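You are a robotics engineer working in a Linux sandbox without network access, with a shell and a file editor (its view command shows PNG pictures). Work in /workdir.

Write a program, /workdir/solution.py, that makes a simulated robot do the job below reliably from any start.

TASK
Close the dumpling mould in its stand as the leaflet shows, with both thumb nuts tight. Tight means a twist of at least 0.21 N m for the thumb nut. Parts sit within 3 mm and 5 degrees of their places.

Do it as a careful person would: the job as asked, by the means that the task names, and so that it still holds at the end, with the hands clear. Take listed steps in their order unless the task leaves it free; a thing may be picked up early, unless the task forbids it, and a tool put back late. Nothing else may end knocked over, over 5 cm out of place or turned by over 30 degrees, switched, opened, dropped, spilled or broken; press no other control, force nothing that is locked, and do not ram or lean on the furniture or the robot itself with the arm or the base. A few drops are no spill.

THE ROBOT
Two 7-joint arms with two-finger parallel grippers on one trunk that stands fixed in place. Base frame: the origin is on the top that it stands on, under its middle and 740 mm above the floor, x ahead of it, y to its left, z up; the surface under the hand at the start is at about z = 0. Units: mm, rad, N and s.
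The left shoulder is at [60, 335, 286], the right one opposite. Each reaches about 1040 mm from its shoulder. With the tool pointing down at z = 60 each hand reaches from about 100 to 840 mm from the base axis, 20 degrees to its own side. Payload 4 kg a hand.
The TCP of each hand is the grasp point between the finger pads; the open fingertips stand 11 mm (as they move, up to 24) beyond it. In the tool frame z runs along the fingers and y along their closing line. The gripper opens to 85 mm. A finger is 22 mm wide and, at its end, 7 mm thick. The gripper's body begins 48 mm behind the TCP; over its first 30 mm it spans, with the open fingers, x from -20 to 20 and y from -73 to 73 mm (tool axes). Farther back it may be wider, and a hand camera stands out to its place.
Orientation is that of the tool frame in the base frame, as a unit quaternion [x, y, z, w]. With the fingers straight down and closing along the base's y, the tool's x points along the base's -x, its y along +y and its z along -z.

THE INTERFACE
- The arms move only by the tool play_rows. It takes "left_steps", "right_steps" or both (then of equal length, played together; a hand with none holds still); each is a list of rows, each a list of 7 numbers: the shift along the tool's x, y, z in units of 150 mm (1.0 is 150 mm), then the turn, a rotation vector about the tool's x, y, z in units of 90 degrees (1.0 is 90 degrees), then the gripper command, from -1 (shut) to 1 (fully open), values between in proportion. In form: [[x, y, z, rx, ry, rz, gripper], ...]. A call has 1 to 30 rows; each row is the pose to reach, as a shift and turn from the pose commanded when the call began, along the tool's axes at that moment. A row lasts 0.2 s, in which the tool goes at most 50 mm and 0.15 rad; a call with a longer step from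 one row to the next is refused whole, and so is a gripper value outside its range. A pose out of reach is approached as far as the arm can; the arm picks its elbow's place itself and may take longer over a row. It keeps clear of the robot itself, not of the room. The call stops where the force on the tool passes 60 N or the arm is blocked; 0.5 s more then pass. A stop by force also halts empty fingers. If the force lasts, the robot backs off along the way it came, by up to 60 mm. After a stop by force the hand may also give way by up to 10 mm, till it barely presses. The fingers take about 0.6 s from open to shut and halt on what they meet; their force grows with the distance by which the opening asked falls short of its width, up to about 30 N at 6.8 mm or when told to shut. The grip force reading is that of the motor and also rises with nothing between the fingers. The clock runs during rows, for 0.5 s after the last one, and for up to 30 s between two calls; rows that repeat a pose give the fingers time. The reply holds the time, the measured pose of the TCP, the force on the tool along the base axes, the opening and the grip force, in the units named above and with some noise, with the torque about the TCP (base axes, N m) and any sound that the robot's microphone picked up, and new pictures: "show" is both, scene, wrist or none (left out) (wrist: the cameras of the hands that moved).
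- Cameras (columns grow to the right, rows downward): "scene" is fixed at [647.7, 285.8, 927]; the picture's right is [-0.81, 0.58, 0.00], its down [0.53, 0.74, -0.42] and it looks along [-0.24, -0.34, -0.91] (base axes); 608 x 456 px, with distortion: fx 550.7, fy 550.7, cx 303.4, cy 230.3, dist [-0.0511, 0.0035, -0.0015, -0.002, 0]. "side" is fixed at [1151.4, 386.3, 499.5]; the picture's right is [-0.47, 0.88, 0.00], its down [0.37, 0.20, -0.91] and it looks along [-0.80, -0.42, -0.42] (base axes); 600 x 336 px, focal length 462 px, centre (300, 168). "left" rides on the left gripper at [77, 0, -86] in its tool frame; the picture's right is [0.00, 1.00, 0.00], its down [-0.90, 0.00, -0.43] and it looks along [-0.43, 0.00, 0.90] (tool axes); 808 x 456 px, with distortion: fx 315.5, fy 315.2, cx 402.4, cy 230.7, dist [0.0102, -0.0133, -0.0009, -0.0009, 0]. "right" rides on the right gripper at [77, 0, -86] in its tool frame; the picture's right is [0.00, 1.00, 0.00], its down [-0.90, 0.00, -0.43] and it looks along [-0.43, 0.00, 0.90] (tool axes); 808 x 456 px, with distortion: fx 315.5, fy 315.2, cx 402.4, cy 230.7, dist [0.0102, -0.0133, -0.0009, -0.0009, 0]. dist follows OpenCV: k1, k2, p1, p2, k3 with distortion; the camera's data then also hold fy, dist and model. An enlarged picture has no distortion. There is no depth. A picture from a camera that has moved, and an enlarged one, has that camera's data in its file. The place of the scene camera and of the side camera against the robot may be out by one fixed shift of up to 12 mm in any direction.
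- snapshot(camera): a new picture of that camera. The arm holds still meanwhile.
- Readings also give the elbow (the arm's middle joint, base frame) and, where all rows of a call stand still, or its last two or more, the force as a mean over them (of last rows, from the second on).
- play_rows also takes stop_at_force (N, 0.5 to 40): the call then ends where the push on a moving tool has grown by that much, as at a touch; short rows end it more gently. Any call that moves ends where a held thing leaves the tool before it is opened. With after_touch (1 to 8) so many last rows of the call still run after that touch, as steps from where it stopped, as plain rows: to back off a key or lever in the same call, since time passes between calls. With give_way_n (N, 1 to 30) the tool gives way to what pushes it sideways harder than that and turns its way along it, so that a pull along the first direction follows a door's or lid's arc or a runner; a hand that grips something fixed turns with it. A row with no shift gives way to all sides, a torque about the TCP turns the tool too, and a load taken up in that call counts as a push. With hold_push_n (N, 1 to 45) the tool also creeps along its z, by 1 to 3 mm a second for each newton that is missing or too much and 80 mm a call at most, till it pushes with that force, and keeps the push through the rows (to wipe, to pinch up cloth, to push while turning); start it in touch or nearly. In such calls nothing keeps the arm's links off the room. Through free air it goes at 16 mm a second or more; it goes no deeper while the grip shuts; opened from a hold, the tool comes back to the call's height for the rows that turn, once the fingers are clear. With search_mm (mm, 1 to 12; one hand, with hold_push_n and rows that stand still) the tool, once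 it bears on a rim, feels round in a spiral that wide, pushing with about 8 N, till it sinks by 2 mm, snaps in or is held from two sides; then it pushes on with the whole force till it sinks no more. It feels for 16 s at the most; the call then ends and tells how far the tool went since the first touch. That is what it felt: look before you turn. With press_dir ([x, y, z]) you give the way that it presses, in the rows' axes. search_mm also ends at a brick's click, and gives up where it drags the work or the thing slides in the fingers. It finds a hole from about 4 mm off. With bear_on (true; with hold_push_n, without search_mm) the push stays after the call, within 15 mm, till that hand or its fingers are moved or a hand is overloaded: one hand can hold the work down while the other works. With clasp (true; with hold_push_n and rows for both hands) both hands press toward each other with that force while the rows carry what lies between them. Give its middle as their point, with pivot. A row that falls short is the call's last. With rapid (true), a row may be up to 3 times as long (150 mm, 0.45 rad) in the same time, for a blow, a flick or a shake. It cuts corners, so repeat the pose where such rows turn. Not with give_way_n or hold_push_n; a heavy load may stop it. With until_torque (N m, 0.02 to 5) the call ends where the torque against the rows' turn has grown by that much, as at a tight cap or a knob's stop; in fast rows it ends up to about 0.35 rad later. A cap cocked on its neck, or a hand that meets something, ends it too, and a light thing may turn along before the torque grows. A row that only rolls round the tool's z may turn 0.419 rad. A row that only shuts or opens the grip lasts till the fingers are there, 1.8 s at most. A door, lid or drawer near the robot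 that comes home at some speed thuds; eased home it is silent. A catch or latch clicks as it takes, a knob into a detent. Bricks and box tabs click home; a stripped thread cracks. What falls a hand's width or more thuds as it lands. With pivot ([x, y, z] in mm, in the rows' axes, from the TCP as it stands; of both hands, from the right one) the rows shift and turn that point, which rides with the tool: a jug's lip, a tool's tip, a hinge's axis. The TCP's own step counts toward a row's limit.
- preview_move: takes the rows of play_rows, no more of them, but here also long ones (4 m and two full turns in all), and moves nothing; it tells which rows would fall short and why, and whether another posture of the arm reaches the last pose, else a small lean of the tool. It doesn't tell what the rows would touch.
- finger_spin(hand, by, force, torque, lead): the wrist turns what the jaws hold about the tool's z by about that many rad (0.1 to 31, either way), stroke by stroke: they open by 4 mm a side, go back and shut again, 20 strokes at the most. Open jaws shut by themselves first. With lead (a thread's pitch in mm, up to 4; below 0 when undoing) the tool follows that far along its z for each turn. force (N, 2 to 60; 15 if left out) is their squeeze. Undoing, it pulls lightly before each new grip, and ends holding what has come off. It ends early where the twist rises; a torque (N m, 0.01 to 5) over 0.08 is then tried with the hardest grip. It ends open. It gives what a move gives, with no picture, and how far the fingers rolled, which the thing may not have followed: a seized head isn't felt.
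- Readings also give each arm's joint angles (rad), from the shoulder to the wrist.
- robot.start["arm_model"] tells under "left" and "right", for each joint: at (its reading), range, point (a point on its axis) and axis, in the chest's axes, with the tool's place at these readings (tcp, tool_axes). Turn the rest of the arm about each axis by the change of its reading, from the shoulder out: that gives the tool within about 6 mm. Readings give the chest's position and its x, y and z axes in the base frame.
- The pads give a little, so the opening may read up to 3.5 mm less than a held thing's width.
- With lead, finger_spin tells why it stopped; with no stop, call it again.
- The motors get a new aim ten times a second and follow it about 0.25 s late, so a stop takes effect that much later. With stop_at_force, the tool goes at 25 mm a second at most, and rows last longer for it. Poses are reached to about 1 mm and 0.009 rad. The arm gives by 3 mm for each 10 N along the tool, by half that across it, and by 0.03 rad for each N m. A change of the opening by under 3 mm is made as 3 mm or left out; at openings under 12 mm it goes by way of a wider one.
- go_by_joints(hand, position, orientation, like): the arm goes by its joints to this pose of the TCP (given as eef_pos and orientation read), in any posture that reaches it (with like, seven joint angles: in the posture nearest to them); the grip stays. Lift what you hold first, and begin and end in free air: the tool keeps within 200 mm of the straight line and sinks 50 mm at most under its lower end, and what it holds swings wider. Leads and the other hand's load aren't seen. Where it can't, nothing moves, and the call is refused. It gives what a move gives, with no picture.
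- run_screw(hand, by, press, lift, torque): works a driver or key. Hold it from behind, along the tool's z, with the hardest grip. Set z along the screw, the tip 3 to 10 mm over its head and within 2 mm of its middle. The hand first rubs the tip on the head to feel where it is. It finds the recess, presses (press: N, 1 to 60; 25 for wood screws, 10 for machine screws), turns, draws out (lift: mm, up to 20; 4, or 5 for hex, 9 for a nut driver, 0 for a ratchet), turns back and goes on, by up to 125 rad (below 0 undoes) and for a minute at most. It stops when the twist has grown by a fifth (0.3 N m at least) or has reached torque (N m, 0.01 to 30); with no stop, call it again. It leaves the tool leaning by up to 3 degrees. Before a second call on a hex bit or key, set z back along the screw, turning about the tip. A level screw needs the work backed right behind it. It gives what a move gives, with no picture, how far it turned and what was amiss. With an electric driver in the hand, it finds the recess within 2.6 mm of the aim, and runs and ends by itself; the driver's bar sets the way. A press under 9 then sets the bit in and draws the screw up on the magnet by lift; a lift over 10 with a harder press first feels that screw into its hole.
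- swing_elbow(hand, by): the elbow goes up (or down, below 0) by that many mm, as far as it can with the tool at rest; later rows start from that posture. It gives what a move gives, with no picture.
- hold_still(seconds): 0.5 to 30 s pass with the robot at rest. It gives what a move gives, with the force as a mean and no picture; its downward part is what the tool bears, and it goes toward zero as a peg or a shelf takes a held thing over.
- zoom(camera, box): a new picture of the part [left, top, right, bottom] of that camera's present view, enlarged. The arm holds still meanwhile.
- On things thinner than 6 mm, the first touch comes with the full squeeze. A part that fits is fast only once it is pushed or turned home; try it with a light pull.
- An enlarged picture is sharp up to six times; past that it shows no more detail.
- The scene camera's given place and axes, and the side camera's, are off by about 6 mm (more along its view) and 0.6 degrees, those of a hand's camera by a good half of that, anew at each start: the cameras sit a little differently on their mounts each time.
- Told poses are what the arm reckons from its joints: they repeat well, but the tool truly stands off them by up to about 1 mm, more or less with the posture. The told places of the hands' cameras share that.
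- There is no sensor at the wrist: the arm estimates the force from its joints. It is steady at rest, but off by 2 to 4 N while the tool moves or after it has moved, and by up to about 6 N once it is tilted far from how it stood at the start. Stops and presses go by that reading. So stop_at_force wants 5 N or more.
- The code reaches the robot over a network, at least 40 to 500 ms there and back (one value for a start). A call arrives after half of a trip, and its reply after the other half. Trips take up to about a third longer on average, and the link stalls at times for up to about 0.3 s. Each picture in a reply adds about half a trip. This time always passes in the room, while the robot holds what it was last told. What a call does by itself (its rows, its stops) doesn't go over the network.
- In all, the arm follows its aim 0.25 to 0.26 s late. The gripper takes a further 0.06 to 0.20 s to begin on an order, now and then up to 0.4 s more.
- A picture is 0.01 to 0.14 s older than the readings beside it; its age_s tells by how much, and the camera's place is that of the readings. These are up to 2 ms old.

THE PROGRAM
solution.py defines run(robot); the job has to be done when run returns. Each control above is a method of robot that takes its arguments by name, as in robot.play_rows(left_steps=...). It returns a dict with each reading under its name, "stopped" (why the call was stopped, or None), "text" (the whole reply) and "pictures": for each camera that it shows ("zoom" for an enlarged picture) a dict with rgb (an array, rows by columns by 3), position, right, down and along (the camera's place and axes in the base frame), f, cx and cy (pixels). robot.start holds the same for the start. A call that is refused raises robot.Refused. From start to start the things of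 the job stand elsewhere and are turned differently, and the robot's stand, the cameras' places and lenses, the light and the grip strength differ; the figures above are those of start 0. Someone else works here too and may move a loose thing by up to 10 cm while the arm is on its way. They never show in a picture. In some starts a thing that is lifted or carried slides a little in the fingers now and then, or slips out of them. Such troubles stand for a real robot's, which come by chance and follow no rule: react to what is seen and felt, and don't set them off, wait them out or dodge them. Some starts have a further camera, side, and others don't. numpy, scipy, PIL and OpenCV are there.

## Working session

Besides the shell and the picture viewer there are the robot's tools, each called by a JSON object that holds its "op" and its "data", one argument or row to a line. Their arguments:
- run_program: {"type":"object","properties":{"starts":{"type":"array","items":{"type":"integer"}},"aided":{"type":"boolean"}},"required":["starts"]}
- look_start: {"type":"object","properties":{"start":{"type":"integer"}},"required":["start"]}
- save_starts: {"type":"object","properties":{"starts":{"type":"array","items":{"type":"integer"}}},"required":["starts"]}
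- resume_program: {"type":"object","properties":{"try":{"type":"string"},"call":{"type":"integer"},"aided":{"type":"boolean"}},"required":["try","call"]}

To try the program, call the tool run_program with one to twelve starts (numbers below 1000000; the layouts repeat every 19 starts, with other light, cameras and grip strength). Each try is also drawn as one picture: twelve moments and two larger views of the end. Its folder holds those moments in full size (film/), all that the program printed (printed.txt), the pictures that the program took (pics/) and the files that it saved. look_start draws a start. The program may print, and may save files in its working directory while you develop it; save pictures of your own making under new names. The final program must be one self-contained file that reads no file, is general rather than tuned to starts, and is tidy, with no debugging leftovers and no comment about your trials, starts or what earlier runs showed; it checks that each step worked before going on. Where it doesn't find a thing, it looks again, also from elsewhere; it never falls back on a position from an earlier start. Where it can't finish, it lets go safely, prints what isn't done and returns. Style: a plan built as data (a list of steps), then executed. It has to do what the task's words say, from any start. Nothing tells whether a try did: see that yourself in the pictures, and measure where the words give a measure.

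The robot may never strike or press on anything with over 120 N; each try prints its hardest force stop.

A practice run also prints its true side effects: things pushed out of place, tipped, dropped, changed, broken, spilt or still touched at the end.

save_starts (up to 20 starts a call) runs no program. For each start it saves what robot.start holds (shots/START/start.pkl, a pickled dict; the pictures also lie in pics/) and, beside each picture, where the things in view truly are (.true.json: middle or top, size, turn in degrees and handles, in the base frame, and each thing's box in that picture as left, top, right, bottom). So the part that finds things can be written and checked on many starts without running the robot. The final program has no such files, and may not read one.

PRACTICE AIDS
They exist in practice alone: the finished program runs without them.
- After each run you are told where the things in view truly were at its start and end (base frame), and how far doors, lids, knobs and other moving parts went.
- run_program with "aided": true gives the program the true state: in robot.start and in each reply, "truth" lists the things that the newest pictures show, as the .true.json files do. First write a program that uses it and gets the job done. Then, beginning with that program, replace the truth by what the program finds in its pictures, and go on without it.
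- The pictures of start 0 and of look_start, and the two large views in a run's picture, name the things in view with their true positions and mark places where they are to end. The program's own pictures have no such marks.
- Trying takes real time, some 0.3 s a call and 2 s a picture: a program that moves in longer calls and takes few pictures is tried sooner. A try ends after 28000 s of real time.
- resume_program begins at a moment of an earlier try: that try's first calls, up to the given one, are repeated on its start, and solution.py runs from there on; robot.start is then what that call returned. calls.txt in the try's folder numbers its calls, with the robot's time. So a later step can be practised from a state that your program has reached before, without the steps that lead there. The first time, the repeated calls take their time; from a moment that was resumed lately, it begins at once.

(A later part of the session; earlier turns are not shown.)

```bash
cd /workdir; cat dev/src/5_cell.py
```

```text
# ---------------------------------------------------------------- the work cell

# seat: (x, z, yaw) in the stand's frame; path: the (x, z) stations that lead there.
Part = namedtuple("Part", "name shape seat path")
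# tool: its pose in the part's frame; rest: how the part can be set down; seats: whether it can go in its seat.
Grasp = namedtuple("Grasp", "tool width margin cost rest seats")

WORK_AREA, WORK_RADIUS = (520, 40), 520
VANTAGES = [None, (380, 140), (380, -140), (620, 0)]  # the scene camera, then places for a hand to look from
PITCH, THREAD, STROKE, TIGHT = 1.25, 7.5, 110 * DEG, 0.21
NUT_GRIP = 30
MOST_LEAN = 62 * DEG
DETOUR = 6  # what it costs, among the drawbacks of a grasp, to set the part down and take it again
ON_TABLE = np.array([6, 6, 0.3, 0.002, 0.002, 0.2])
UNCALIBRATED = ON_TABLE + (0, 0, 4, 0.006, 0.006, 0)
ANY_WAY = np.array([6, 6, 6, 0.1, 0.1, 0.1])
IN_SEAT = np.array([1.2, 1.2, 3, 0.015, 0.015, 0.03])
UNMOVED = np.array([0.7, 0.7, 0.3, 0.002, 0.002, 0.004])
NUDGES = [(0, 0), (0, 0), (0.7, 0), (0, 0.8), (0, -0.8), (-0.7, 0), (1.2, 0.6), (1.2, -0.6),
          (0, 1.5), (0, -1.5), (-1.2, 0.6), (-1.2, -0.6)]


def seat_of(part):
    x, z, yaw = part.seat
    return pose(x, 0, z, yaw)


def turns_of(shape, hold):
    """The turns about its own axis with which a held part may go into its seat."""
    if shape is NUT:
        return [pose(yaw=side + STROKE / 2 - heading(inv(hold))) for side in (0, math.pi)]
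    return [np.eye(4), HALF_TURN] if shape is PLATE else [np.eye(4)]


def resting(shape, tool, width):
    """The most upright way (tumbles to go, pose) in which a part held so can be set down, or None."""
    for tumbles, stances in enumerate(shape.stances):
        for stance in sorted(stances, key=lambda stance: (stance @ tool)[2, 2]):
            if tilt_of(stance @ tool @ DOWN) > MOST_LEAN:
                break
            points = apply(stance, shape.points)
            rest = pose(*-points[:, :2].mean(0), -points[:, 2].min()) @ stance
            if cloud(rest @ tool, width + 10)[:, 2].min() > 1:
                return tumbles, rest
    return None


def bearing(shape, tips, width):
    """The area with which the less well placed pad would bear on a part, with the fingertips at this pose."""
    x, y, z = np.meshgrid(np.arange(-10, 11, 2), (2 - width / 2, width / 2 - 2), np.arange(-29, 0, 2))
    pads = apply(tips, np.stack([x, y, z], -1).reshape(-1, 3))
    inside = np.any([solid.distance(pads) < 0 for solid in shape.figure], 0)
    return 4 * inside.reshape(2, -1).sum(1).min()


@lru_cache(maxsize=None)
def grasps(shape):
    """The ways to hold a part, the best first; leaning ones serve to reach far or to stand it up."""
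    found, leans, sides, shortfalls = [], range(-168, 181, 12), (0, 4, -4, 7, -7, 12, -12), (0, 3, 13, 23)
    for pinch, lean, side, short in itertools.product(shape.pinches, leans, sides, shortfalls):
        tips = pinch.frame @ DOWN @ turn(y=lean * DEG) @ pose(side, 0, pinch.reach - short)
        by_a_corner = max(short, abs(side)) > 7
        if by_a_corner and not (shape.is_half and bearing(shape, tips, pinch.width) > 75):
            continue
        tool = tips @ pose(z=-finger_tip(pinch.width))
        way = resting(shape, tool, pinch.width)
        if way and (shape is not PLATE or room(tool, pinch.width + 4, [Body(np.eye(4), [SLAB])]) > 1.5):
            seats = pinch.seats and lean == side == short == 0
            cost = pinch.cost + abs(lean) / 20 + abs(side) / 4 + short / 2 + DETOUR * (way[0] + (not seats))
            found += [Grasp(tool, pinch.width, margin, cost + (margin < 18), way[1], seats) for margin in (18, 9)]
    return sorted(found, key=lambda grasp: grasp.cost)


def is_open(frame, grasp, bodies):
    """Whether there is room to hold a part with this pose in this way."""
    tool = frame @ grasp.tool
    return tilt_of(tool @ DOWN) < MOST_LEAN and room(tool, grasp.width, [TABLE, *bodies]) > 1


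class Cell:
    """The two arms, and what is known about the things on the table."""

    def __init__(self, robot, parts):
        self.robot, self.parts = robot, parts
        self.arms = [Arm(robot, hand) for hand in ("left", "right")]
        self.active = None
        self.leaflet = self.stand = None
        self.vantages = itertools.cycle(VANTAGES)
        self.found, self.loose, self.seated, self.tight = [], [], [], []
        self.setbacks = []  # (arm, way of holding) with which a part had to be put back

    # ------------------------------------------------------------ what is where

    def contents(self, stand, but=None):
        return [body(part.shape, stand @ seat_of(part)) for part in self.seated if part is not but]

    def fixtures(self, but=None):
        """The leaflet, the stand and what is in it."""
        bodies = [body(LEAFLET, self.leaflet)]
        return bodies if self.stand is None else [*bodies, body(STAND, self.stand), *self.contents(self.stand, but)]

    def obstacles(self, but=None):
        return self.fixtures() + [body(shape, frame) for shape, frame in self.loose if frame is not but]

    def alike(self, shape, but=None):
        """What shows or mirrors a part's colour without being the part that is sought."""
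        marks = [Solid((x - 13, x + 13), (y - 8, y + 8), (FLOOR - 1, FLOOR))
                 for colour, (x, y) in MARKS.items() if colour == shape.colour]
        frames = [self.stand @ seat_of(part) @ pose(z=z) for part in self.seated if part.shape is shape for z in (0, 7)]
        frames += [frame for frame in self.places(shape) if frame is not but]
        return (grown([Body(self.stand, marks + POSTS), *(body(shape, frame) for frame in frames)], 1.5)
                + grown([body(LEAFLET, self.leaflet)], 10))

    def places(self, shape):
        return [frame for kind, frame in self.loose if kind is shape]

    def missing(self, shape):
        """How many things of this shape are neither seated nor held."""
        held = [arm.load for arm in self.arms if arm.load]
        return (sum(part.shape is shape for part in self.parts)
                - sum(thing.shape is shape for thing in self.seated + held))

    def is_astray(self, shape):
        return len(self.places(shape)) < self.missing(shape)

    def forget(self, place):
        self.loose = [(shape, frame) for shape, frame in self.loose if frame is not place]

    def spot(self, shape, view):
        """Rough places of upright parts, from a picture taken far off."""
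        places = search(shape, [view], WORK_AREA, WORK_RADIUS, 3 if shape is NUT else 5, self.fixtures(),
                        self.missing(shape))
        return [frame for score, frame in places if score > (0.15 if shape.is_half else 0.4)]

    def detect(self, shape, view, around):
        """Exact places of upright parts on the table, from a hand's picture."""
        known, count, found = self.fixtures(), self.missing(shape), []
        for score, guess in search(shape, [view], around, 220, 2.5, known, count + 1) if count else ():
            if score > 0.3:
                guesses = [guess, *(guess @ twin for twin in shape.twins)]
                result = best_of(fit(shape, view, guess, ON_TABLE, known, reach=5) for guess in guesses)
                if (result.quality > 0.6 and result.count > 0.4 * len(shape.edges(view.eye))
                        and clearance(apply(result.frame, shape.points), known) > -6):
                    found.append(result.frame)
        return found[:count]

    def refresh(self, view, around):
        """Bring the loose parts that this picture shows up to date; returns them."""
        seen = []
        for shape in (PINK, BLUE, PLATE, NUT):
            for frame in self.detect(shape, view, around):
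                stale = [old for old in self.places(shape) if not any(old is new for _, new in seen)]
                old = min(stale, key=lambda old: apart(old, frame), default=None)
                if old is not None and (not self.is_astray(shape) or apart(old, frame) < 28):
                    self.forget(old)
                self.loose.append((shape, frame))
                seen.append(self.loose[-1])
        return seen

    # ------------------------------------------------------------ getting about

    def reach(self, arm, goals, but=None):
        """Take the arm to the first of these poses to which there is a clear way; False if there is none."""
        if self.active not in (None, arm):
            self.park(self.active)
        arm.lift_elbow()
        bodies, opening = self.obstacles(but) + arm.neighbours, arm.gap if arm.load else arm.opening
        all_known = not any(self.is_astray(part.shape) for part in self.parts)
        goals = (goal for goal in goals
                 if room(goal, opening, bodies, arm.load) > 2 and arm.wrist_at(goal, bodies) is not None)
        for goal in itertools.islice(goals, 6):
            for route in itertools.islice(clear_routes(arm, goal, bodies), 3):
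                route = lowered(arm, route, bodies) if arm.load and all_known else route
                if arm.can_follow(route):
                    self.active = arm
                    if arm.follow(route) > 1.0:
                        arm.glide(goal)
                    return True
        return False

    def travel(self, arm, goals):
        if not self.reach(arm, goals):
            arm.hitches += 1
            raise Trouble(f"the {arm.hand} arm has no clear way to its goal")

    def park(self, arm):
        """Swing an arm out to its own side."""
        if norm(arm.tool[:2, 3] - arm.berth[:2]) > 20:
            (x0, y0, _), (x1, y1, _) = np.array([arm.tool[:3, 3], arm.berth]) - arm.chain.shoulder
            yaw = heading(arm.aim) + math.atan2(y1, x1) - math.atan2(y0, x0)
            if not self.reach(arm, [pose(*arm.berth, yaw + k * 45 * DEG) @ DOWN for k in (0, 1, -1, 2, -2)]):
                arm.unwind()
        if self.active is arm:
            self.active = None

    def viewpoints(self, arm, place, yaws, aside=0.0):
        """Tool poses from which the camera looks down on a place, or from aside of it."""
        out = place[:3, 3] - arm.chain.shoulder
        axis = np.array([out[1], -out[0], 0]) / norm(out[:2])
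        for lean, yaw in itertools.product(np.array([0, 12, 24, 36]) * DEG, yaws):
            yield (pose(*place[:2, 3]) @ turn(*(lean * axis)) @ pose(z=CRUISE / math.cos(lean), yaw=yaw)
                   @ DOWN @ pose(x=aside))

    def nearest_arm(self, *places):
        """The arm that reaches all the places best; the one at work if that will do."""
        def awkwardness(arm):
            spans = [norm(place[:2, 3] - arm.chain.shoulder[:2]) for place in places]
            return (sum(max(0, span - 680) + 5 * max(0, 275 - span) + 0.01 * span for span in spans)
                    + 10 * (arm is not self.active))
        return min(self.arms, key=awkwardness)

    def overview(self, vantage):
        """A picture of the table, from a hand held high over a place, or else from the scene camera."""
        if vantage is not None:
            arm = self.nearest_arm(pose(*vantage))
            if self.reach(arm, [pose(*vantage, 350, yaw) @ DOWN for yaw in nearest_first(arm, CLOCK)]):
                return arm.look()
        for arm in sorted(self.arms, key=lambda arm: arm is not self.active):
            self.park(arm)
        return View(self.robot.snapshot(camera="scene")["pictures"]["scene"])

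    # ------------------------------------------------------------ the leaflet and the stand

    def find_leaflet(self):
        """Find the leaflet before the arms go anywhere, since it stands in their way."""
        for height in (0, 420):
            for arm in self.arms if height else ():
                arm.glide(raised(arm.aim, height))
            views = [View(self.robot.snapshot(camera="scene")["pictures"]["scene"])]
            views += [arm.look() for arm in self.arms]
            score, frame = search(LEAFLET, views, (480, 0), WORK_RADIUS, 12)[0]
            if score > 0.2:
                frame = search(LEAFLET, views, frame[:2, 3], 40, 4)[0][1]
                score, closer = search(LEAFLET, views[1:], frame[:2, 3], 8, 4)[0]
                return closer if score > 0.35 else frame
        raise Trouble("the leaflet can't be found")

    def look_over(self, _):
        """Find the leaflet, the stand and the rough places of the parts; each time from elsewhere."""
        if self.leaflet is None:
            self.leaflet = self.find_leaflet()
        self.stand, self.loose = None, []
        view = self.overview(next(self.vantages))
        score, stand = search(STAND, [view], WORK_AREA, WORK_RADIUS, 5, self.fixtures())[0]
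        if score < 0.55:
            raise Trouble("the stand can't be found")
        self.stand = stand
        self.loose = [(shape, frame) for shape in (PINK, BLUE, PLATE, NUT) for frame in self.spot(shape, view)]
        self.calibrate(self.nearest_arm(stand, *self.places(PINK)))
        self.found.append(STAND)

    def sight_stand(self, view, known=()):
        """Bring the stand's pose up to date from a hand's picture."""
        def attempt(guess, doubt, reach):
            return fit(STAND, view, guess, doubt, known + grown(self.contents(guess), 2), reach)

        known = [body(LEAFLET, self.leaflet), *grown(known, 2)]
        doubt = UNCALIBRATED if view.mount is None else ON_TABLE
        result = attempt(self.stand, UNMOVED, 2)
        if view.mount is None or result.quality < 0.7:
            guess = search(STAND, [view], self.stand[:2, 3], 160, 2.5, known)[0][1]
            heights = (0, 6, -6, 12, -12) if view.mount is None else (0,)
            results = [result, *(attempt(frame @ pose(z=z), doubt, 6)
                                 for frame in (self.stand, guess, guess @ HALF_TURN) for z in heights)]
            results = [result for result in results if result.count > 30 and marks_agree(view, result.frame) > -0.5]
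            if not results or best_of(results).quality < 0.55:
                raise Trouble("the stand is not where it was")
            result = max(results, key=lambda result: result.quality + 0.1 * math.cos(
                yaw_of(result.frame) - yaw_of(self.stand)))
        self.stand = pose(*result.frame[:2, 3], 0, yaw_of(result.frame))
        return result

    def calibrate(self, arm):
        """Learn how the arm's camera sits, from three views of the stand."""
        arm.opening, sightings = 85, []
        yaw, way = heading(arm.aim), arm.freer_way()
        for _ in range(3):
            self.travel(arm, self.viewpoints(arm, self.stand, [yaw, yaw + 0.5, yaw - 0.5]))
            view = arm.look()
            sightings.append((view, self.sight_stand(view)))
            yaw = heading(arm.aim) + way * 80 * DEG
        mount, stand, misfit = calibrate(sightings)
        if misfit > 0.6 or not self.seated and sum(marks_agree(view, stand) for view, _ in sightings) < 1:
            raise Trouble("the views of the stand don't agree")
        arm.mount, self.stand = mount, stand
< truncated lines 286-414 >
... arm, grasp, direct
            tried.append((arm, grasp.tool))
            if len(tried) > 12:
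                arm.hitches += 1
                break
        raise Trouble(f"there is no way to take hold of the {part.name}")

    def check_unmoved(self, arm, shape, frame):
        """Make sure from close by that a part is still there; returns its pose."""
        view, known, level = arm.look(), self.obstacles(frame), abs(frame[2, 2]) > math.cos(25 * DEG)
        result = fit(shape, view, frame, ON_TABLE if level else ANY_WAY / 2, known)
        if result.quality > (0.5 if level else 0.65) and apart(result.frame, frame) < (4 if level else 6):
            return result.frame if level else frame
        middle = apply(frame, shape.solids[0].middle)
        if overlap(shape, frame, [Silhouette(view, shape, middle, known, self.alike(shape, frame))]) < 0.65:
            raise Trouble(f"the {shape.name} has moved")
        return frame

    def boss_up(self, arm, frame):
        """The pose of a nut that passed for upright, if a close look shows it upside down; else None."""
        view = arm.look()
        upright, over = (fit(NUT, view, guess, ON_TABLE, self.obstacles(frame), reach=5)
                         for guess in (frame, frame @ NUT.twins[0]))
        return over.frame if over.quality > max(0.4, upright.quality - 0.25) else None

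    def pick(self, arm, shape, frame, grasp):
        """Take a part up, making sure on the way that it is still there."""
        frame[:] = self.check_unmoved(arm, shape, frame)
        arm.glide(frame @ grasp.tool @ pose(z=-38))
        if not arm.feel(frame @ grasp.tool, step=5):
            raise Trouble(f"the fingers met something beside the {shape.name}")
        self.check_unmoved(arm, shape, frame)
        arm.grip(0)
        if not -3.5 < arm.gap - grasp.width < 6.5:
            raise Trouble(f"the fingers missed the {shape.name}")
        self.forget(frame)
        arm.load = Load(shape, inv(arm.tool) @ frame, grasp)
        arm.follow(blend(arm.aim, pose(z=8) @ arm.aim @ pose(z=-19), 12))

    def sight_load(self, arm, view):
        """Bring up to date how the part lies in the fingers."""
        shape, hold = arm.load[:2]
        axes = np.abs(hold[:3, :3].T)
        doubt = np.r_[axes @ (4, 2, 4), axes @ (0.01, 0.1, 0.03)]
        slips = itertools.product((0, -12, 12), (0, 5, 10, -5), (0, -6, 6))
        results = []
        for pitch, z, x in sorted(slips, key=lambda slip: norm(np.divide(slip, (2, 1, 1)))):
            guess = arm.tool @ pose(x, 0, z + 12) @ turn(y=pitch * DEG) @ pose(z=-12) @ hold
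            results.append(fit(shape, view, guess, doubt, self.fixtures()))
            if results[-1].quality > 0.75:
                break
        result = best_of(results)
        if result.quality < 0.58:
            raise Trouble(f"it is unclear how the {shape.name} lies in the fingers")
        arm.load = arm.load._replace(hold=inv(arm.tool) @ result.frame)
        return body(shape, result.frame)

    def let_go(self, arm):
        arm.load = None
        arm.grip(min(85, arm.gap + 10))
        arm.follow(blend(arm.aim, arm.aim @ pose(z=-40), 20))

    def free_places(self, arm):
        """Poses on the open table for the held part, from which it can be taken up in a better way."""
        shape, hold, grasp = arm.load
        now, bodies = arm.aim @ hold, self.obstacles()
        yaw = heading(arm.aim) - heading(grasp.rest @ inv(hold))
        places = [pose(x, y, 0, yaw + k * 45 * DEG) @ grasp.rest
                  for x in range(240, 570, 30) for y in range(-240, 250, 30) for k in range(8)]

        def cost(place):
            spans = [norm(place[:2, 3] - other.chain.shoulder[:2]) for other in self.arms]
            return (apart(place, now) + 60 * abs(wrap(heading(place @ inv(hold)) - heading(arm.aim)))
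                    + 150 * abs(place[0, 2]) + sum(3 * max(0, span - 640) + 3 * max(0, 320 - span) for span in spans))

        places.sort(key=cost)
        sequels = list(itertools.islice((way for way in grasps(shape) if is_open(grasp.rest, way, [])), 4))
        for margin, place in itertools.product((45, 20), places):
            if (clearance(apply(place, shape.points), bodies) > margin
                    and room(place @ inv(hold), grasp.width + 10, bodies) > 10
                    and any(self.pick_choice(other, place, way) for way in sequels for other in self.arms)):
                yield place

    def put_down(self, arm):
        """Set the held part down on a free place of the table."""
        self.travel(arm, (pose(z=30) @ place @ inv(arm.load.hold) for place in self.free_places(arm)))
        place = pose(z=-30) @ arm.aim @ arm.load.hold
        arm.feel(pose(z=-33) @ arm.aim, step=4)
        self.loose.append((arm.load.shape, place))
        self.let_go(arm)
        arm.rise()

    # ------------------------------------------------------------ assembling

    def in_seat(self, part, frame):
        """Whether a part with this pose is in its seat; a nut may be anywhere on its stud."""
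        offset, middle = inv(self.stand @ seat_of(part)) @ frame, part.shape.solids[0].middle
        x, y, z = apply(offset, middle) - middle
        if part.shape is NUT:
            return math.hypot(x, y) < 2.5 and -4 < z < 14
        askew = abs(math.sin(yaw_of(offset))) if part.shape is PLATE else abs(yaw_of(offset))
        return math.hypot(x, y) < 2.5 and abs(z) < 4 and max(askew, tilt_of(offset)) < 4 * DEG

    def seat_height(self, view, part):
        """How far above its seat a picture shows a part; None if it isn't in it."""
        shape, seat, others = part.shape, self.stand @ seat_of(part), self.fixtures(but=part)
        result = best_of(fit(shape, view, seat @ pose(z=z), IN_SEAT, others, reach=3)
                         for z in ((0, 4, 8) if shape is NUT else (0,)))
        top = [point for point in shape.probes[0][2] if point[2] > shape.solids[0].middle[2]]
        share = view.share(shape.colour, apply(result.frame, top)) or 0
        if result.quality > 0.5 and share > 0.4 and self.in_seat(part, result.frame):
            return result.frame[2, 3] - seat[2, 3]
        return None

    def look_at_stand(self, arm):
        self.travel(arm, self.viewpoints(arm, self.stand, nearest_first(arm, yaw_of(self.stand) + CLOCK[::6])))
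        return arm.look()

    def has_got_in(self, part):
        """Whether a part that went astray at the stand is in its seat after all; it may have knocked a half out."""
        arm = self.active
        if arm is None or arm.mount is None or apart(arm.tool, self.stand) > 80 or not self.is_astray(part.shape):
            return False
        view = self.look_at_stand(arm)
        if self.seat_height(view, part) is not None:
            return True
        for half in self.seated if part.shape is not NUT else ():
            if blot(half.shape, [view], self.stand[:2, 3], 200, [20], self.alike(half.shape))[0] > 0.15:
                self.confirm(view, half)
        return False

    def fetch(self, part):
        """Get the part into a hand that can seat it; returns the arm, or None if it is in its seat already."""
        for _ in range(6):
            frame = self.find(part.shape)
            if self.in_seat(part, frame):
                self.forget(frame)
                return None
            arm, grasp, direct = self.approach(part, frame)
            if part.shape is NUT and tilt_of(frame) < 25 * DEG and (over := self.boss_up(arm, frame)) is not None:
                frame[:] = over
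                arm, grasp, direct = self.approach(part, frame)
            self.pick(arm, part.shape, frame, grasp)
            if direct:
                return arm
            self.put_down(arm)
        raise Trouble(f"the {part.name} can't be brought upright within reach")

    def stations(self, arm, part, spin, nudge=(0, 0)):
        """The tool's poses along a part's way into its seat."""
        return [self.stand @ pose(x + nudge[0], nudge[1], z, part.seat[2]) @ spin @ inv(arm.load.hold)
                for x, z in part.path]

    def sight_both(self, arm):
        view = arm.look()
        self.sight_stand(view, [self.sight_load(arm, view)])

    def bring(self, arm, part):
        """Hover with the part over its seat; returns the turn with which it will go in."""
        for _ in range(3):
            choice = self.seat_choice(arm, part, arm.load.hold, arm.load.grasp.width, arm.joints[6])
            if choice is None:
                raise Trouble(f"the {part.name} can't be seated as it is held")
            hover = pose(z=12) @ self.stations(arm, part, choice[1])[0]
            if apart(hover, arm.aim) > 12 or abs(wrap(heading(hover) - heading(arm.aim))) > 0.3:
                self.travel(arm, [hover])
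            else:
                arm.glide(hover)
            self.sight_both(arm)
            if apart(self.stations(arm, part, choice[1])[0], hover) < 4:
                return choice[1]
        raise Trouble(f"the {part.name} won't stay over its seat")

    def insert(self, arm, part):
        """Lead the part along its path, and try a little aside where it is blocked."""
        spin, reached, last = self.bring(arm, part), 0, len(part.path) - 1
        for tries, nudge in enumerate(NUDGES):
            if not arm.feel(self.stations(arm, part, spin, nudge)[reached], step=4):
                if tries and part.shape is NUT:
                    return  # the thread has caught it
                raise Trouble(f"something is in the way of the {part.name}")
            self.sight_both(arm)
            stations = self.stations(arm, part, spin, nudge)
            arm.glide(stations[reached])
            while arm.feel(stations[reached + 1]) and reached + 1 < last:
                reached += 1
            if reached + 1 == last:
                self.sight_load(arm, arm.look())
                if (arm.tool @ arm.load.hold)[2, 3] < part.path[-1][1] + 3.0:
                    return
        raise Trouble(f"the {part.name} won't go into its seat")

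    def confirm(self, view, part):
        """Make sure of a part that counts as seated; returns how far above its seat it stands."""
        self.sight_stand(view)
        height = self.seat_height(view, part)
        if height is None:
            self.seated.remove(part)
            raise Trouble(f"the {part.name} does not sit right")
        return height

    def place(self, part):
        """Put a part into its seat; a nut is set on its stud and given a first turn."""
        arm = None if self.has_got_in(part) else self.fetch(part)
        if arm:
            self.insert(arm, part)
            if part.shape is NUT:
                arm.roll(STROKE)
            self.let_go(arm)
        self.seated.append(part)
        if arm:
            arm.glide(raised(arm.aim))
            self.confirm(arm.look(), part)

    # ------------------------------------------------------------ tightening

    def reach_nut(self, part):
        """Put open fingers round a nut on its stud; returns the arm, its pose at the seat, and the height."""
        hold = inv(pose(z=NUT_GRIP) @ DOWN)
        choices = [(choice[0] + (arm is not self.active), arm, choice[1]) for arm in self.arms
                   for choice in [self.seat_choice(arm, part, hold, NUT_WIDTH, arm.joints[6])] if choice]
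        if not choices:
            raise Trouble(f"the {part.name} is out of reach")
        _, arm, spin = min(choices, key=lambda choice: choice[0])
        if arm.mount is None:
            self.calibrate(arm)
        arm.opening = NUT_WIDTH + 9
        self.travel(arm, [raised(self.stand @ seat_of(part) @ spin @ inv(hold))])
        arm.lift_elbow()
        height = self.confirm(arm.look(), part)
        seat = self.stand @ seat_of(part) @ spin @ inv(hold)
        arm.glide(pose(z=height + 18) @ seat, 15)
        if not arm.feel(pose(z=height) @ seat, step=5):
            raise Trouble(f"the fingers met something beside the {part.name}")
        return arm, seat, height

    def run_down(self, arm, seat, height):
        """Turn a nut, stroke by stroke, through all the thread that may be left."""
        goal = height - min(THREAD, height + 2.5)
        for _ in range(40):
            arm.regrip(pose(z=max(0.0, height)) @ seat, NUT_WIDTH)
            arm.roll(STROKE)
            height -= PITCH * wrap(heading(seat) - heading(arm.tool)) / (2 * math.pi)
            if height <= goal:
                return
        raise Trouble("the wrist can't turn the nut")

    def wring(self, arm, seat):
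        """Turn slowly on a seated nut with the pads slipping; returns whether it then bears the twist asked for."""
        for passes in range(1, 11):
            arm.regrip(seat, NUT_WIDTH)
            arm.roll(STROKE, step=2.5 * DEG)
            if passes >= 5:
                arm.regrip(seat @ pose(yaw=STROKE / 3), NUT_WIDTH)
                if arm.meets_twist(TIGHT, PITCH):
                    return True
        return False

    def tighten(self, part):
        arm, seat, height = self.reach_nut(part)
        self.run_down(arm, seat, height)
        bears = self.wring(arm, seat)
        arm.glide(raised(arm.aim))
        if self.confirm(arm.look(), part) > 2.5:
            raise Trouble(f"the {part.name} has not come down on the plate")
        if bears:
            print(f"The {part.name} is down and bears a twist of {TIGHT} N m.")
        else:
            print(f"The {part.name} is down, but the pads slip before the twist reads {TIGHT} N m.")
        self.tight.append(part)

    # ------------------------------------------------------------ after trouble, and at the end

    def lift(self, arm):
        """Raise a hand to the cruising height, without what is caught fast."""
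        if arm.load and not arm.feel(pose(z=12) @ arm.aim, step=4):
            self.let_go(arm)
        if not arm.load:
            arm.grip(max(arm.opening, min(85, arm.gap + 10)))
        arm.rise()

    def recover(self, _):
        """Lift the hands and empty them safely; if a part had to be put back, check what it may have upset."""
        for arm in self.arms:
            if arm.tool[2, 3] < CRUISE - 5:
                self.lift(arm)
            if arm.hitches > bool(arm.load):
                arm.unwind()
            if arm.load:
                self.setbacks.append((arm, arm.load.grasp.tool))
                self.put_down(arm)
                if arm.hitches:
                    arm.unwind()
                if self.seated and self.seated[-1].shape is not NUT:
                    self.confirm(self.look_at_stand(arm), self.seated[-1])

    def withdraw(self, _):
        """Take the hands clear; what is still held is let go where it rests."""
        for arm in sorted(self.arms, key=lambda arm: arm is not self.active):
            if arm.load:
                arm.feel(pose(z=-arm.tool[2, 3]) @ arm.aim, step=4)
                self.let_go(arm)
            if self.leaflet is not None:
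                self.park(arm)
```

```bash
cd /workdir; cat dev/src/4_arms.py
```

```text
# ---------------------------------------------------------------- the arms

ROW_UNITS = np.array([150.0] * 3 + [math.pi / 2] * 3)
CRUISE, WIDE_BERTH, BERTH, LIMB = 145.0, 25.0, 16.0, 66.0

# hold: the part's pose in the tool frame.
Load = namedtuple("Load", "shape hold grasp")


def heading(tool):
    return yaw_of(tool @ DOWN)


def raised(tool, height=CRUISE):
    return pose(z=max(0.0, height - tool[2, 3])) @ tool


def steep(tool):
    """The pose itself or, if it leans far, the upright one with the same heading."""
    return tool if tilt_of(tool @ DOWN) < 26 * DEG else pose(*tool[:3, 3], heading(tool)) @ DOWN


def blend(a, b, step=40.0, spin=None):
    """Tool poses a row apart from a to b, turning by spin about the vertical."""
    if spin is None:
        spin = wrap(heading(b) - heading(a))
    shift, lean = b[:3, 3] - a[:3, 3], untwist(inv(pose(yaw=spin) @ a) @ b)[3:]
    count = math.ceil(max(1, norm(shift) / step, (abs(spin) + norm(lean)) / 0.14))
    poses = []
    for share in np.arange(1, count + 1) / count:
        poses.append(pose(yaw=share * spin) @ a @ turn(*(share * lean)))
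        poses[-1][:3, 3] = a[:3, 3] + share * shift
    return poses


def rolls(tool, angle, step=0.2):
    count = max(1, math.ceil(abs(angle) / step))
    return [tool @ pose(yaw=angle * k / count) for k in range(1, count + 1)]


class Chain:
    """An arm's joints, to tell beforehand how it would stand at a pose."""

    def __init__(self, start, hand):
        model, chest = start["arm_model"][hand], pose(*start["chest position"])
        chest[:3, :3] = np.array(start["chest axes"]).T
        self.home, self.limits = np.array(model["at"]), np.array(model["range"])
        self.points, self.axes = apply(chest, model["point"]), np.array(model["axis"]) @ chest[:3, :3].T
        self.axes /= norm(self.axes, axis=1)[:, None]
        tool = pose(*model["tcp"])
        tool[:3, :3] = np.array(model["tool_axes"]).T
        self.tool, self.shoulder = chest @ tool, self.points[1]
        self.winding = round(-self.axes[6] @ self.tool[:3, 2])  # last joint's turn per turn of the heading

    def forward(self, joints):
        """The tool's pose, and each joint's place and axis."""
        turns = Rotation.from_rotvec(self.axes * (joints - self.home)[:, None]).as_matrix()
        frame, points, axes = np.eye(4), [], []
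        for point, axis, rotation in zip(self.points, self.axes, turns):
            points.append(frame[:3, :3] @ point + frame[:3, 3])
            axes.append(frame[:3, :3] @ axis)
            step = pose(*(point - rotation @ point))
            step[:3, :3] = rotation
            frame = frame @ step
        return frame @ self.tool, np.array(points), np.array(axes)

    def solve(self, joints, target, mobility=1.0):
        """Joint angles by the least motion from the given ones, the last joint unlimited.

        None if the pose is out of reach, or needs a wrist so straight that it might flip.
        """
        low, high = self.limits[:6].T + np.array([[0.05, 0.05, 0.05, 0.33, 0.05, 0.05], [-0.05] * 6])
        joints = joints.copy()
        for _ in range(60):
            tool, points, axes = self.forward(joints)
            error = np.r_[target[:3, 3] - tool[:3, 3], 300 * untwist(target @ inv(tool))[3:]]
            if norm(error) < 0.5:
                return joints if joints[5] > 0.08 + 0.5 * tilt_of(target @ DOWN) and abs(joints[4]) < 1.9 else None
            slopes = np.vstack([np.cross(axes, tool[:3, 3] - points).T, 300 * axes.T]) * mobility
            error *= min(1, 120 / norm(error))
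            joints += slopes.T @ np.linalg.solve(slopes @ slopes.T + 100 * np.eye(6), error) * mobility
            joints[:6] = np.clip(joints[:6], low, high)
        return None

    def posture(self, tool):
        """The joint angles for a pose with the elbow at its highest, or None."""
        joints, mobility = np.array([0, 0.7, 0, 1.4, 0, 1.0, 0]), np.array([1, 1, 0, 1, 1, 1, 1])
        nearby = self.shoulder + (tool[:3, 3] - self.shoulder) * 550 / norm(tool[:2, 3] - self.shoulder[:2])
        joints = self.solve(joints, pose(*nearby[:2], CRUISE, heading(tool)) @ DOWN, mobility)
        if joints is not None:
            joints[6] = wrap(joints[6])
            joints = self.solve(joints, tool, mobility)
        return joints

    def limbs(self, joints):
        """Points along the upper arm and the forearm."""
        shoulder, elbow, wrist = self.forward(joints)[1][[1, 3, 5]]
        return np.vstack([np.linspace(shoulder, elbow, 10), np.linspace(elbow, wrist, 10)])

    def droop(self, joints):
        """How much higher the elbow could stand with the tool at rest."""
        elbow, wrist = self.forward(joints)[1][[3, 5]] - self.shoulder
        axis = wrist / norm(wrist)
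        out = elbow - (elbow @ axis) * axis
        return norm(out) * norm(axis[:2]) - out[2]


class Arm:
    """One arm with its gripper and its camera."""

    def __init__(self, robot, hand):
        self.robot, self.hand, self.chain = robot, hand, Chain(robot.start, hand)
        self.note(robot.start)
        self.aim, self.opening, self.mount, self.load = self.tool, self.gap, None, None
        self.hitches = 0  # moves that failed since the arm last took up a plain posture
        x, y, _ = self.chain.shoulder
        self.berth = (x + 260, y + math.copysign(325, y), 380)
        self.neighbours = [Body(np.eye(4), MAST), Body(pose(x, -y), COLUMN)]

    def note(self, reply):
        self.tool = pose(*reply[f"{self.hand}_eef_pos"])
        self.tool[:3, :3] = Rotation.from_quat(reply[f"{self.hand}_orientation"]).as_matrix()
        self.joints = np.array(reply[f"{self.hand}_joint angles"])
        self.gap = reply[f"{self.hand}_finger_gap"]
        return reply.get("stopped")

    def rows(self, poses, openings):
        """The poses as rows; their turns count on past half a turn."""
        rows, last = [], np.zeros(3)
        for frame, opening in zip(poses, openings):
            step = untwist(inv(self.aim) @ frame)
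            if norm(step[3:] - last) > math.pi:
                step[3:] *= 1 - 2 * math.pi / norm(step[3:])
            rows.append([*(step / ROW_UNITS).tolist(), min(1.0, opening / 42.5 - 1)])
            last = step[3:]
        return {f"{self.hand}_steps": rows}

    def can_follow(self, poses):
        """Ask the robot whether it would get through the poses."""
        poses = poses[::-math.ceil(len(poses) / 30)][::-1]
        return "fall short" not in self.robot.preview_move(**self.rows(poses, [self.opening] * 30))["text"]

    def play(self, poses, openings=None, **guards):
        """Pass through poses that are a row apart; returns why it stopped, if it did."""
        openings = openings or [self.opening] * len(poses)
        self.opening = openings[-1]
        for first in range(0, len(poses), 21):
            batch = poses[first:first + 21]
            reply = self.robot.play_rows(**self.rows(batch, openings[first:]), **guards)
            stopped = self.note(reply)
            self.aim = self.tool if stopped else batch[-1]
            error = untwist(inv(self.aim) @ self.tool)
            if norm(error[:3]) > 12 or norm(error[3:]) > 0.12:
                stopped = "it fell short of its goal"
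                if "out of reach" in reply["text"]:
                    self.aim = self.tool
            if self.load and self.gap < self.load.grasp.width - 6:
                name, self.load = self.load.shape.name, None
                raise Trouble(f"the {name} slipped out of the fingers")
            if stopped:
                return stopped
        return None

    def follow(self, poses):
        """Move through free air, and keep the reckoned aim in step with the readings."""
        stopped = self.play(poses + poses[-1:])
        if stopped:
            self.hitches += 1
            raise Trouble(f"the {self.hand} arm was stopped: {stopped}")
        error = untwist(inv(self.aim) @ self.tool)
        shift, angle = norm(error[:3]), norm(error[3:])
        self.aim = self.aim @ twist(error * np.repeat([1 if shift > 1.6 else 0.35, 1 if angle > 0.015 else 0.35], 3))
        return shift

    def glide(self, target, step=40.0):
        """Go straight to a pose in free air."""
        for _ in range(3):
            if self.follow(blend(self.aim, target, step)) < 1.0:
                break

    def feel(self, target, step=2.0):
        """Creep to a pose; False if something is in the way."""
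        stopped = self.play(blend(self.aim, target, step) + [target], stop_at_force=9)
        return not stopped and norm(self.tool[:3, 3] - target[:3, 3]) < 3.0

    def rise(self):
        """Go up to the cruising height; an empty hand straightens on the way, where the arm allows."""
        upright = raised(pose(*self.aim[:3, 3], heading(self.aim)) @ DOWN)
        straighten = not self.load and self.chain.posture(upright) is not None
        self.play(blend(self.aim, upright if straighten else raised(self.aim), 20))

    def grip(self, opening):
        self.opening = opening
        self.note(self.robot.play_rows(**{f"{self.hand}_steps": [[0.0] * 6 + [min(1.0, opening / 42.5 - 1)]]}))

    def lift_elbow(self):
        droop = self.chain.droop(self.joints)
        if droop > 30 and steep(self.aim) is self.aim:
            self.note(self.robot.swing_elbow(hand=self.hand, by=droop - 5))

    def unwind(self):
        """Rise high over everything and go by the joints to a plain posture at the arm's own side."""
        self.play(blend(self.aim, raised(self.aim, 420)))
        goal = raised(pose(*self.berth, math.pi) @ DOWN, 420)
        self.note(self.robot.go_by_joints(
            hand=self.hand, position=goal[:3, 3].tolist(), like=self.chain.posture(goal).tolist(),
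            orientation=Rotation.from_matrix(goal[:3, :3]).as_quat().tolist()))
        self.aim, self.hitches = self.tool, 0

    def freer_way(self):
        """The sense, 1 or -1, in which the heading can turn the farther."""
        return -self.chain.winding * math.copysign(1, self.joints[6])

    def roll(self, angle, step=0.2):
        """Turn the tool about its own axis, as far as the wrist allows."""
        leeway = self.chain.limits[6, 1] + self.chain.winding * self.joints[6] - 0.1
        self.play(rolls(self.aim, np.clip(leeway, 0, angle), step))

    def meets_twist(self, torque, pitch):
        """Whether a held nut resists a short turn with this torque; the fingers end open."""
        stopped = self.note(self.robot.finger_spin(hand=self.hand, by=0.7, force=60, torque=torque, lead=pitch))
        self.aim, self.opening = self.tool, self.gap
        return "twist" in (stopped or "")

    def regrip(self, target, width):
        """Let go of a nut, roll back to the target and take hold again."""
        poses = [self.aim, *rolls(self.aim, wrap(heading(self.aim) - heading(target))), target]
        if self.play(poses + [target] * 2, [width + 9] * len(poses) + [0, 0]) or abs(self.gap - width) > 2.5:
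            raise Trouble("the fingers missed the nut")

    def look(self):
        picture = self.robot.snapshot(camera=self.hand)["pictures"][self.hand]
        return View(picture, self.mount, [Body(self.tool, gripper(self.gap))])

    def wrist_at(self, tool, bodies):
        """The last joint's angle at a pose; None if the arm can't stand so, clear of the bodies."""
        joints = self.chain.posture(tool)
        if joints is None or clearance(self.chain.limbs(joints), bodies) < LIMB:
            return None
        return wrap(joints[6])


def strain(before, wrist, sweep=0.0):
    """What speaks against turning the last joint to an angle, and then by sweep to either side."""
    return 0.15 * abs(wrist - before) + max(0.0, abs(wrist) + sweep - 2.3)


def nearest_first(arm, yaws):
    return sorted(yaws, key=lambda yaw: abs(wrap(yaw - heading(arm.aim))))


@lru_cache(maxsize=None)
def hand_points(opening):
    return np.vstack([solid.grid(7) for solid in gripper(opening)] + [solid.grid(16) for solid in WRIST])


def cloud(tool, opening, load=None):
    """Points all over a hand and what it holds."""
    points = hand_points(round(opening))
    return apply(tool, np.vstack([points, apply(load.hold, load.shape.points)]) if load else points)


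def room(tool, opening, bodies, load=None):
    """The least distance from a hand, and what it holds, to the bodies."""
    return clearance(cloud(tool, opening, load), bodies)


def routes(start, goal, spin):
    """Ways between two poses by the cruising height, the shortest first."""
    a, b = raised(start), raised(goal)
    vias = list(itertools.product((280, 400, 520), (-300, -150, 0, 150, 300), (CRUISE, 250, 380)))
    vias += [(*a[:2, 3], b[2, 3]), (*b[:2, 3], a[2, 3]), (*a[:2, 3], 380), (*b[:2, 3], 380)]
    vias.sort(key=lambda via: norm(via - a[:3, 3]) + norm(via - b[:3, 3]))
    for points in [(a[:3, 3], b[:3, 3]), *zip(vias, vias)]:
        before, after = (pose(*(point - end[:3, 3])) @ steep(end) for point, end in zip(points, (a, b)))
        yield (blend(start, a) + blend(a, before) + blend(before, after, spin=spin)
               + blend(after, b) + blend(b, goal))


def clear_routes(arm, goal, bodies):
    """Lists of poses that take the arm to the goal clear of the bodies."""
    def stances(poses):
        joints, found = arm.joints, []
        for tool in poses[2::3] + poses[-1:]:
            joints = arm.chain.solve(joints, tool)
            if joints is None or clearance(arm.chain.limbs(joints), bodies) < least_limb:
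                return None
            found.append(joints)
        return found

    def clear(poses):
        clouds = (cloud(tool, opening, arm.load) for tool in poses if tool[2, 3] > CRUISE - 1)
        return all(clearance(points, [thing]) > margin for points in clouds for thing, margin in margins)

    def margin_to(thing):
        at_ends = min(room(raised(tool), opening, [thing], arm.load) for tool in (arm.aim, goal))
        return min(WIDE_BERTH if thing.solids is LEAFLET.solids else 10, 0.7 * at_ends - 0.5)

    opening = arm.gap if arm.load else arm.opening
    margins = [(thing, margin_to(thing)) for thing in bodies]
    least_limb = min(LIMB, clearance(arm.chain.limbs(arm.joints), bodies) - 3)
    spin = wrap(heading(goal) - heading(arm.aim))
    for number, poses in enumerate(routes(arm.aim, goal, spin)):
        found = stances(poses)
        if found and abs(found[-1][6]) > math.pi:
            unwound = spin - arm.chain.winding * math.copysign(2 * math.pi, found[-1][6])
            poses = next(itertools.islice(routes(arm.aim, goal, unwound), number, None))
            found = stances(poses)
        if found and clear(poses):
            yield [tool for tool, last in zip(poses, [arm.aim] + poses) if norm(tool - last) > 1e-6] or [goal]


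def lowered(arm, route, bodies):
    """The same way with the load carried no higher than it needs to be."""
    def sunk(tool):
        points, height = cloud(tool, arm.gap, arm.load) - (0, 0, 8), tool[2, 3]
        while points[:, 2].min() > WIDE_BERTH and clearance(points, bodies) > BERTH:
            points, height = points - (0, 0, 8), height - 8
        return height

    level = [tool for tool in [arm.aim, *route] if tool[2, 3] > CRUISE - 1]
    level = level[:1] + [tool for a, b in zip(level, level[1:]) for tool in blend(a, b, 21)]
    heights = [sunk(tool) for tool in level]
    stops = [pose(z=max(heights[max(0, k - 1):k + 2]) - tool[2, 3]) @ tool for k, tool in enumerate(level)]
    return [tool for a, b in zip([arm.aim, *stops], [*stops, route[-1]]) for tool in blend(a, b)]
```

```bash
cd /workdir; sed -n 283,420p dev/src/5_cell.py
```

```text
        if misfit > 0.6 or not self.seated and sum(marks_agree(view, stand) for view, _ in sightings) < 1:
            raise Trouble("the views of the stand don't agree")
        arm.mount, self.stand = mount, stand

    # ------------------------------------------------------------ finding a loose part

    def guesses(self, shape):
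        """Places to look for a part: where it was last known, then wherever an overview shows its colour."""
        if self.active and self.is_astray(shape):
            yield pose(*self.active.tool[:2, 3])
        yield from sorted(self.places(shape), key=lambda frame: apart(frame, self.stand))
        for vantage in VANTAGES:
            view = self.overview(vantage)
            yield from self.spot(shape, view)
            share, point = blot(shape, [view], WORK_AREA, 400, [15], self.alike(shape))
            if share > 0.15:
                yield pose(*point[:2])

    def inspect(self, arm, shape, guess):
        """Look down on a place; the exact pose of a part that stands upright on the table there, or None."""
        others, side = [frame for frame in self.places(shape) if apart(frame, guess) > 25], None
        for _ in range(4):
            yaws = yaw_of(guess) + CLOCK[::6] if shape.is_half else heading(arm.aim) + CLOCK
            if not self.reach(arm, self.viewpoints(arm, guess, nearest_first(arm, yaws) if side is None else [side])):
                break
            view = arm.look()
            seen = [frame for kind, frame in self.refresh(view, guess[:2, 3])
                    if kind is shape and all(apart(frame, other) > 20 for other in others)]
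            if not seen:
                break
            frame = min(seen, key=lambda frame: apart(frame, guess))
            near, guess = apart(frame, guess) < 45, frame
            if shape.is_half:
                if apply(inv(frame), view.eye)[0] > 0:
                    frame[:] = frame @ HALF_TURN
                square = near and abs(wrap(yaw_of(frame) - heading(arm.aim))) < 35 * DEG
                side = yaw_of(frame) + math.pi if square else None
            if near and (not shape.is_half or shows_mouth(view, shape, frame)):
                return frame
        self.forget(guess)
        return None

    def study(self, arm, shape, middle, expected):
        """Go round a point; the pose of a part that lies there in whatever way, or None."""
        alike, known = self.alike(shape), self.obstacles()
        arm.opening, views = 70, []
        for yaw in heading(arm.aim) + arm.freer_way() * CLOCK[::3]:
            if self.reach(arm, itertools.chain(*(self.viewpoints(arm, pose(*middle), yaw + CLOCK[[0, 1, -1]], aside)
                                                 for aside in (70, 20)))):
                views.append(arm.look())
        if len(views) < 2:
            return None
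        middle = blot(shape, views, middle, 60, np.arange(2, 110, 4.0), alike)[1]
        silhouettes = [Silhouette(view, shape, middle, known, alike) for view in views]
        score, frame = locate(shape, silhouettes, [TABLE, *known], expected)
        if shape is PLATE and score > 0.4:
            closer = best_of(fit(shape, view, frame, ANY_WAY, known, reach=8) for view in views)
            if closer.quality > 0.62 and closer.count > 90:
                score, frame = 1.0, closer.frame
        if score < 0.7:
            return None
        self.loose.append((shape, frame))
        return frame

    def find(self, shape):
        """The exact pose of a loose part of this shape."""
        for guess in self.guesses(shape):
            arm = self.nearest_arm(guess, self.stand)
            if arm.mount is None:
                self.calibrate(arm)
            arm.opening = max(arm.opening, 50)
            frame = self.inspect(arm, shape, guess)
            if frame is None:
                share, middle = blot(shape, [arm.look()], guess[:2, 3], 200, [20], self.alike(shape))
                if share > 0.15:
                    frame = self.inspect(arm, shape, pose(*middle[:2], 0, heading(arm.aim)))
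                    frame = self.study(arm, shape, middle, guess) if frame is None else frame
            if frame is not None:
                return frame
        raise Trouble(f"the {shape.name} can't be found")

    # ------------------------------------------------------------ taking up and setting down

    def pick_choice(self, arm, frame, grasp):
        """The (cost, wrist angle) of taking a part this way; None if it can't be done."""
        tool, bodies = frame @ grasp.tool, self.obstacles(frame) + arm.neighbours
        if not is_open(frame, grasp, bodies):
            return None
        way = [pose(z=up) @ tool @ pose(z=-back) for back, up in ((0, 0), (19, 0), (38, 0), (38, 25), (38, 50))]
        gap = min(room(station, grasp.width + grasp.margin, bodies) for station in way)
        wrist = arm.wrist_at(tool, bodies) if gap > 2.5 else None
        if wrist is None:
            return None
        setbacks = sum(other is arm and way is grasp.tool for other, way in self.setbacks)
        return (grasp.cost + strain(arm.joints[6], wrist) + max(0, 12 - gap) / 5
                + 1.5 * (arm is not self.active) + 3 * setbacks), wrist

    def seat_choice(self, arm, part, hold, width, before):
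        """The best (cost, turn) for seating a part held like this, from a wrist angle; None if none."""
        choices, others, sweep = [], self.fixtures(but=part) + arm.neighbours, STROKE / 2 * (part.shape is NUT)
        for spin in turns_of(part.shape, hold):
            tool = self.stand @ seat_of(part) @ spin @ inv(hold)
            gap = min(room(station, width + 9, others) for station in [tool, *rolls(tool, 2 * sweep)])
            wrist = arm.wrist_at(tool @ pose(yaw=sweep), others) if gap > 0.5 else None
            if wrist is not None:
                choices.append((2 * strain(before, wrist, sweep) + max(0, 9 - gap) / 5, spin))
        return min(choices, key=lambda choice: choice[0], default=None)

    def grasp_choices(self, part, frame):
        """Ways (arm, grasp, direct) to take a part, the best first; unless direct, it is to be set down again."""
        queue = []
        for grasp in grasps(part.shape):
            while queue and queue[0][0] <= grasp.cost:
                yield queue.pop(0)[1:]
            for arm in self.arms:
                if pick := self.pick_choice(arm, frame, grasp):
                    seat = grasp.seats and self.seat_choice(arm, part, inv(grasp.tool), grasp.width, pick[1])
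                    queue.append((pick[0] + (seat[0] if seat else DETOUR * grasp.seats), arm, grasp, bool(seat)))
                    queue.sort(key=lambda choice: choice[0])
        yield from (choice[1:] for choice in queue)

    def approach(self, part, frame):
        """Bring open fingers close to a part; returns the choice for which that worked."""
        tried = []
        for arm, grasp, direct in self.grasp_choices(part, frame):
            if any(arm is other and norm(grasp.tool[:3, :3] - tool[:3, :3]) < 0.1 for other, tool in tried):
                continue
            if arm.mount is None:
                self.calibrate(arm)
            arm.opening = grasp.width + grasp.margin
            if self.reach(arm, [frame @ grasp.tool @ pose(z=-38)], but=frame):
                return arm, grasp, direct
            tried.append((arm, grasp.tool))
            if len(tried) > 12:
                arm.hitches += 1
                break
        raise Trouble(f"there is no way to take hold of the {part.name}")
```

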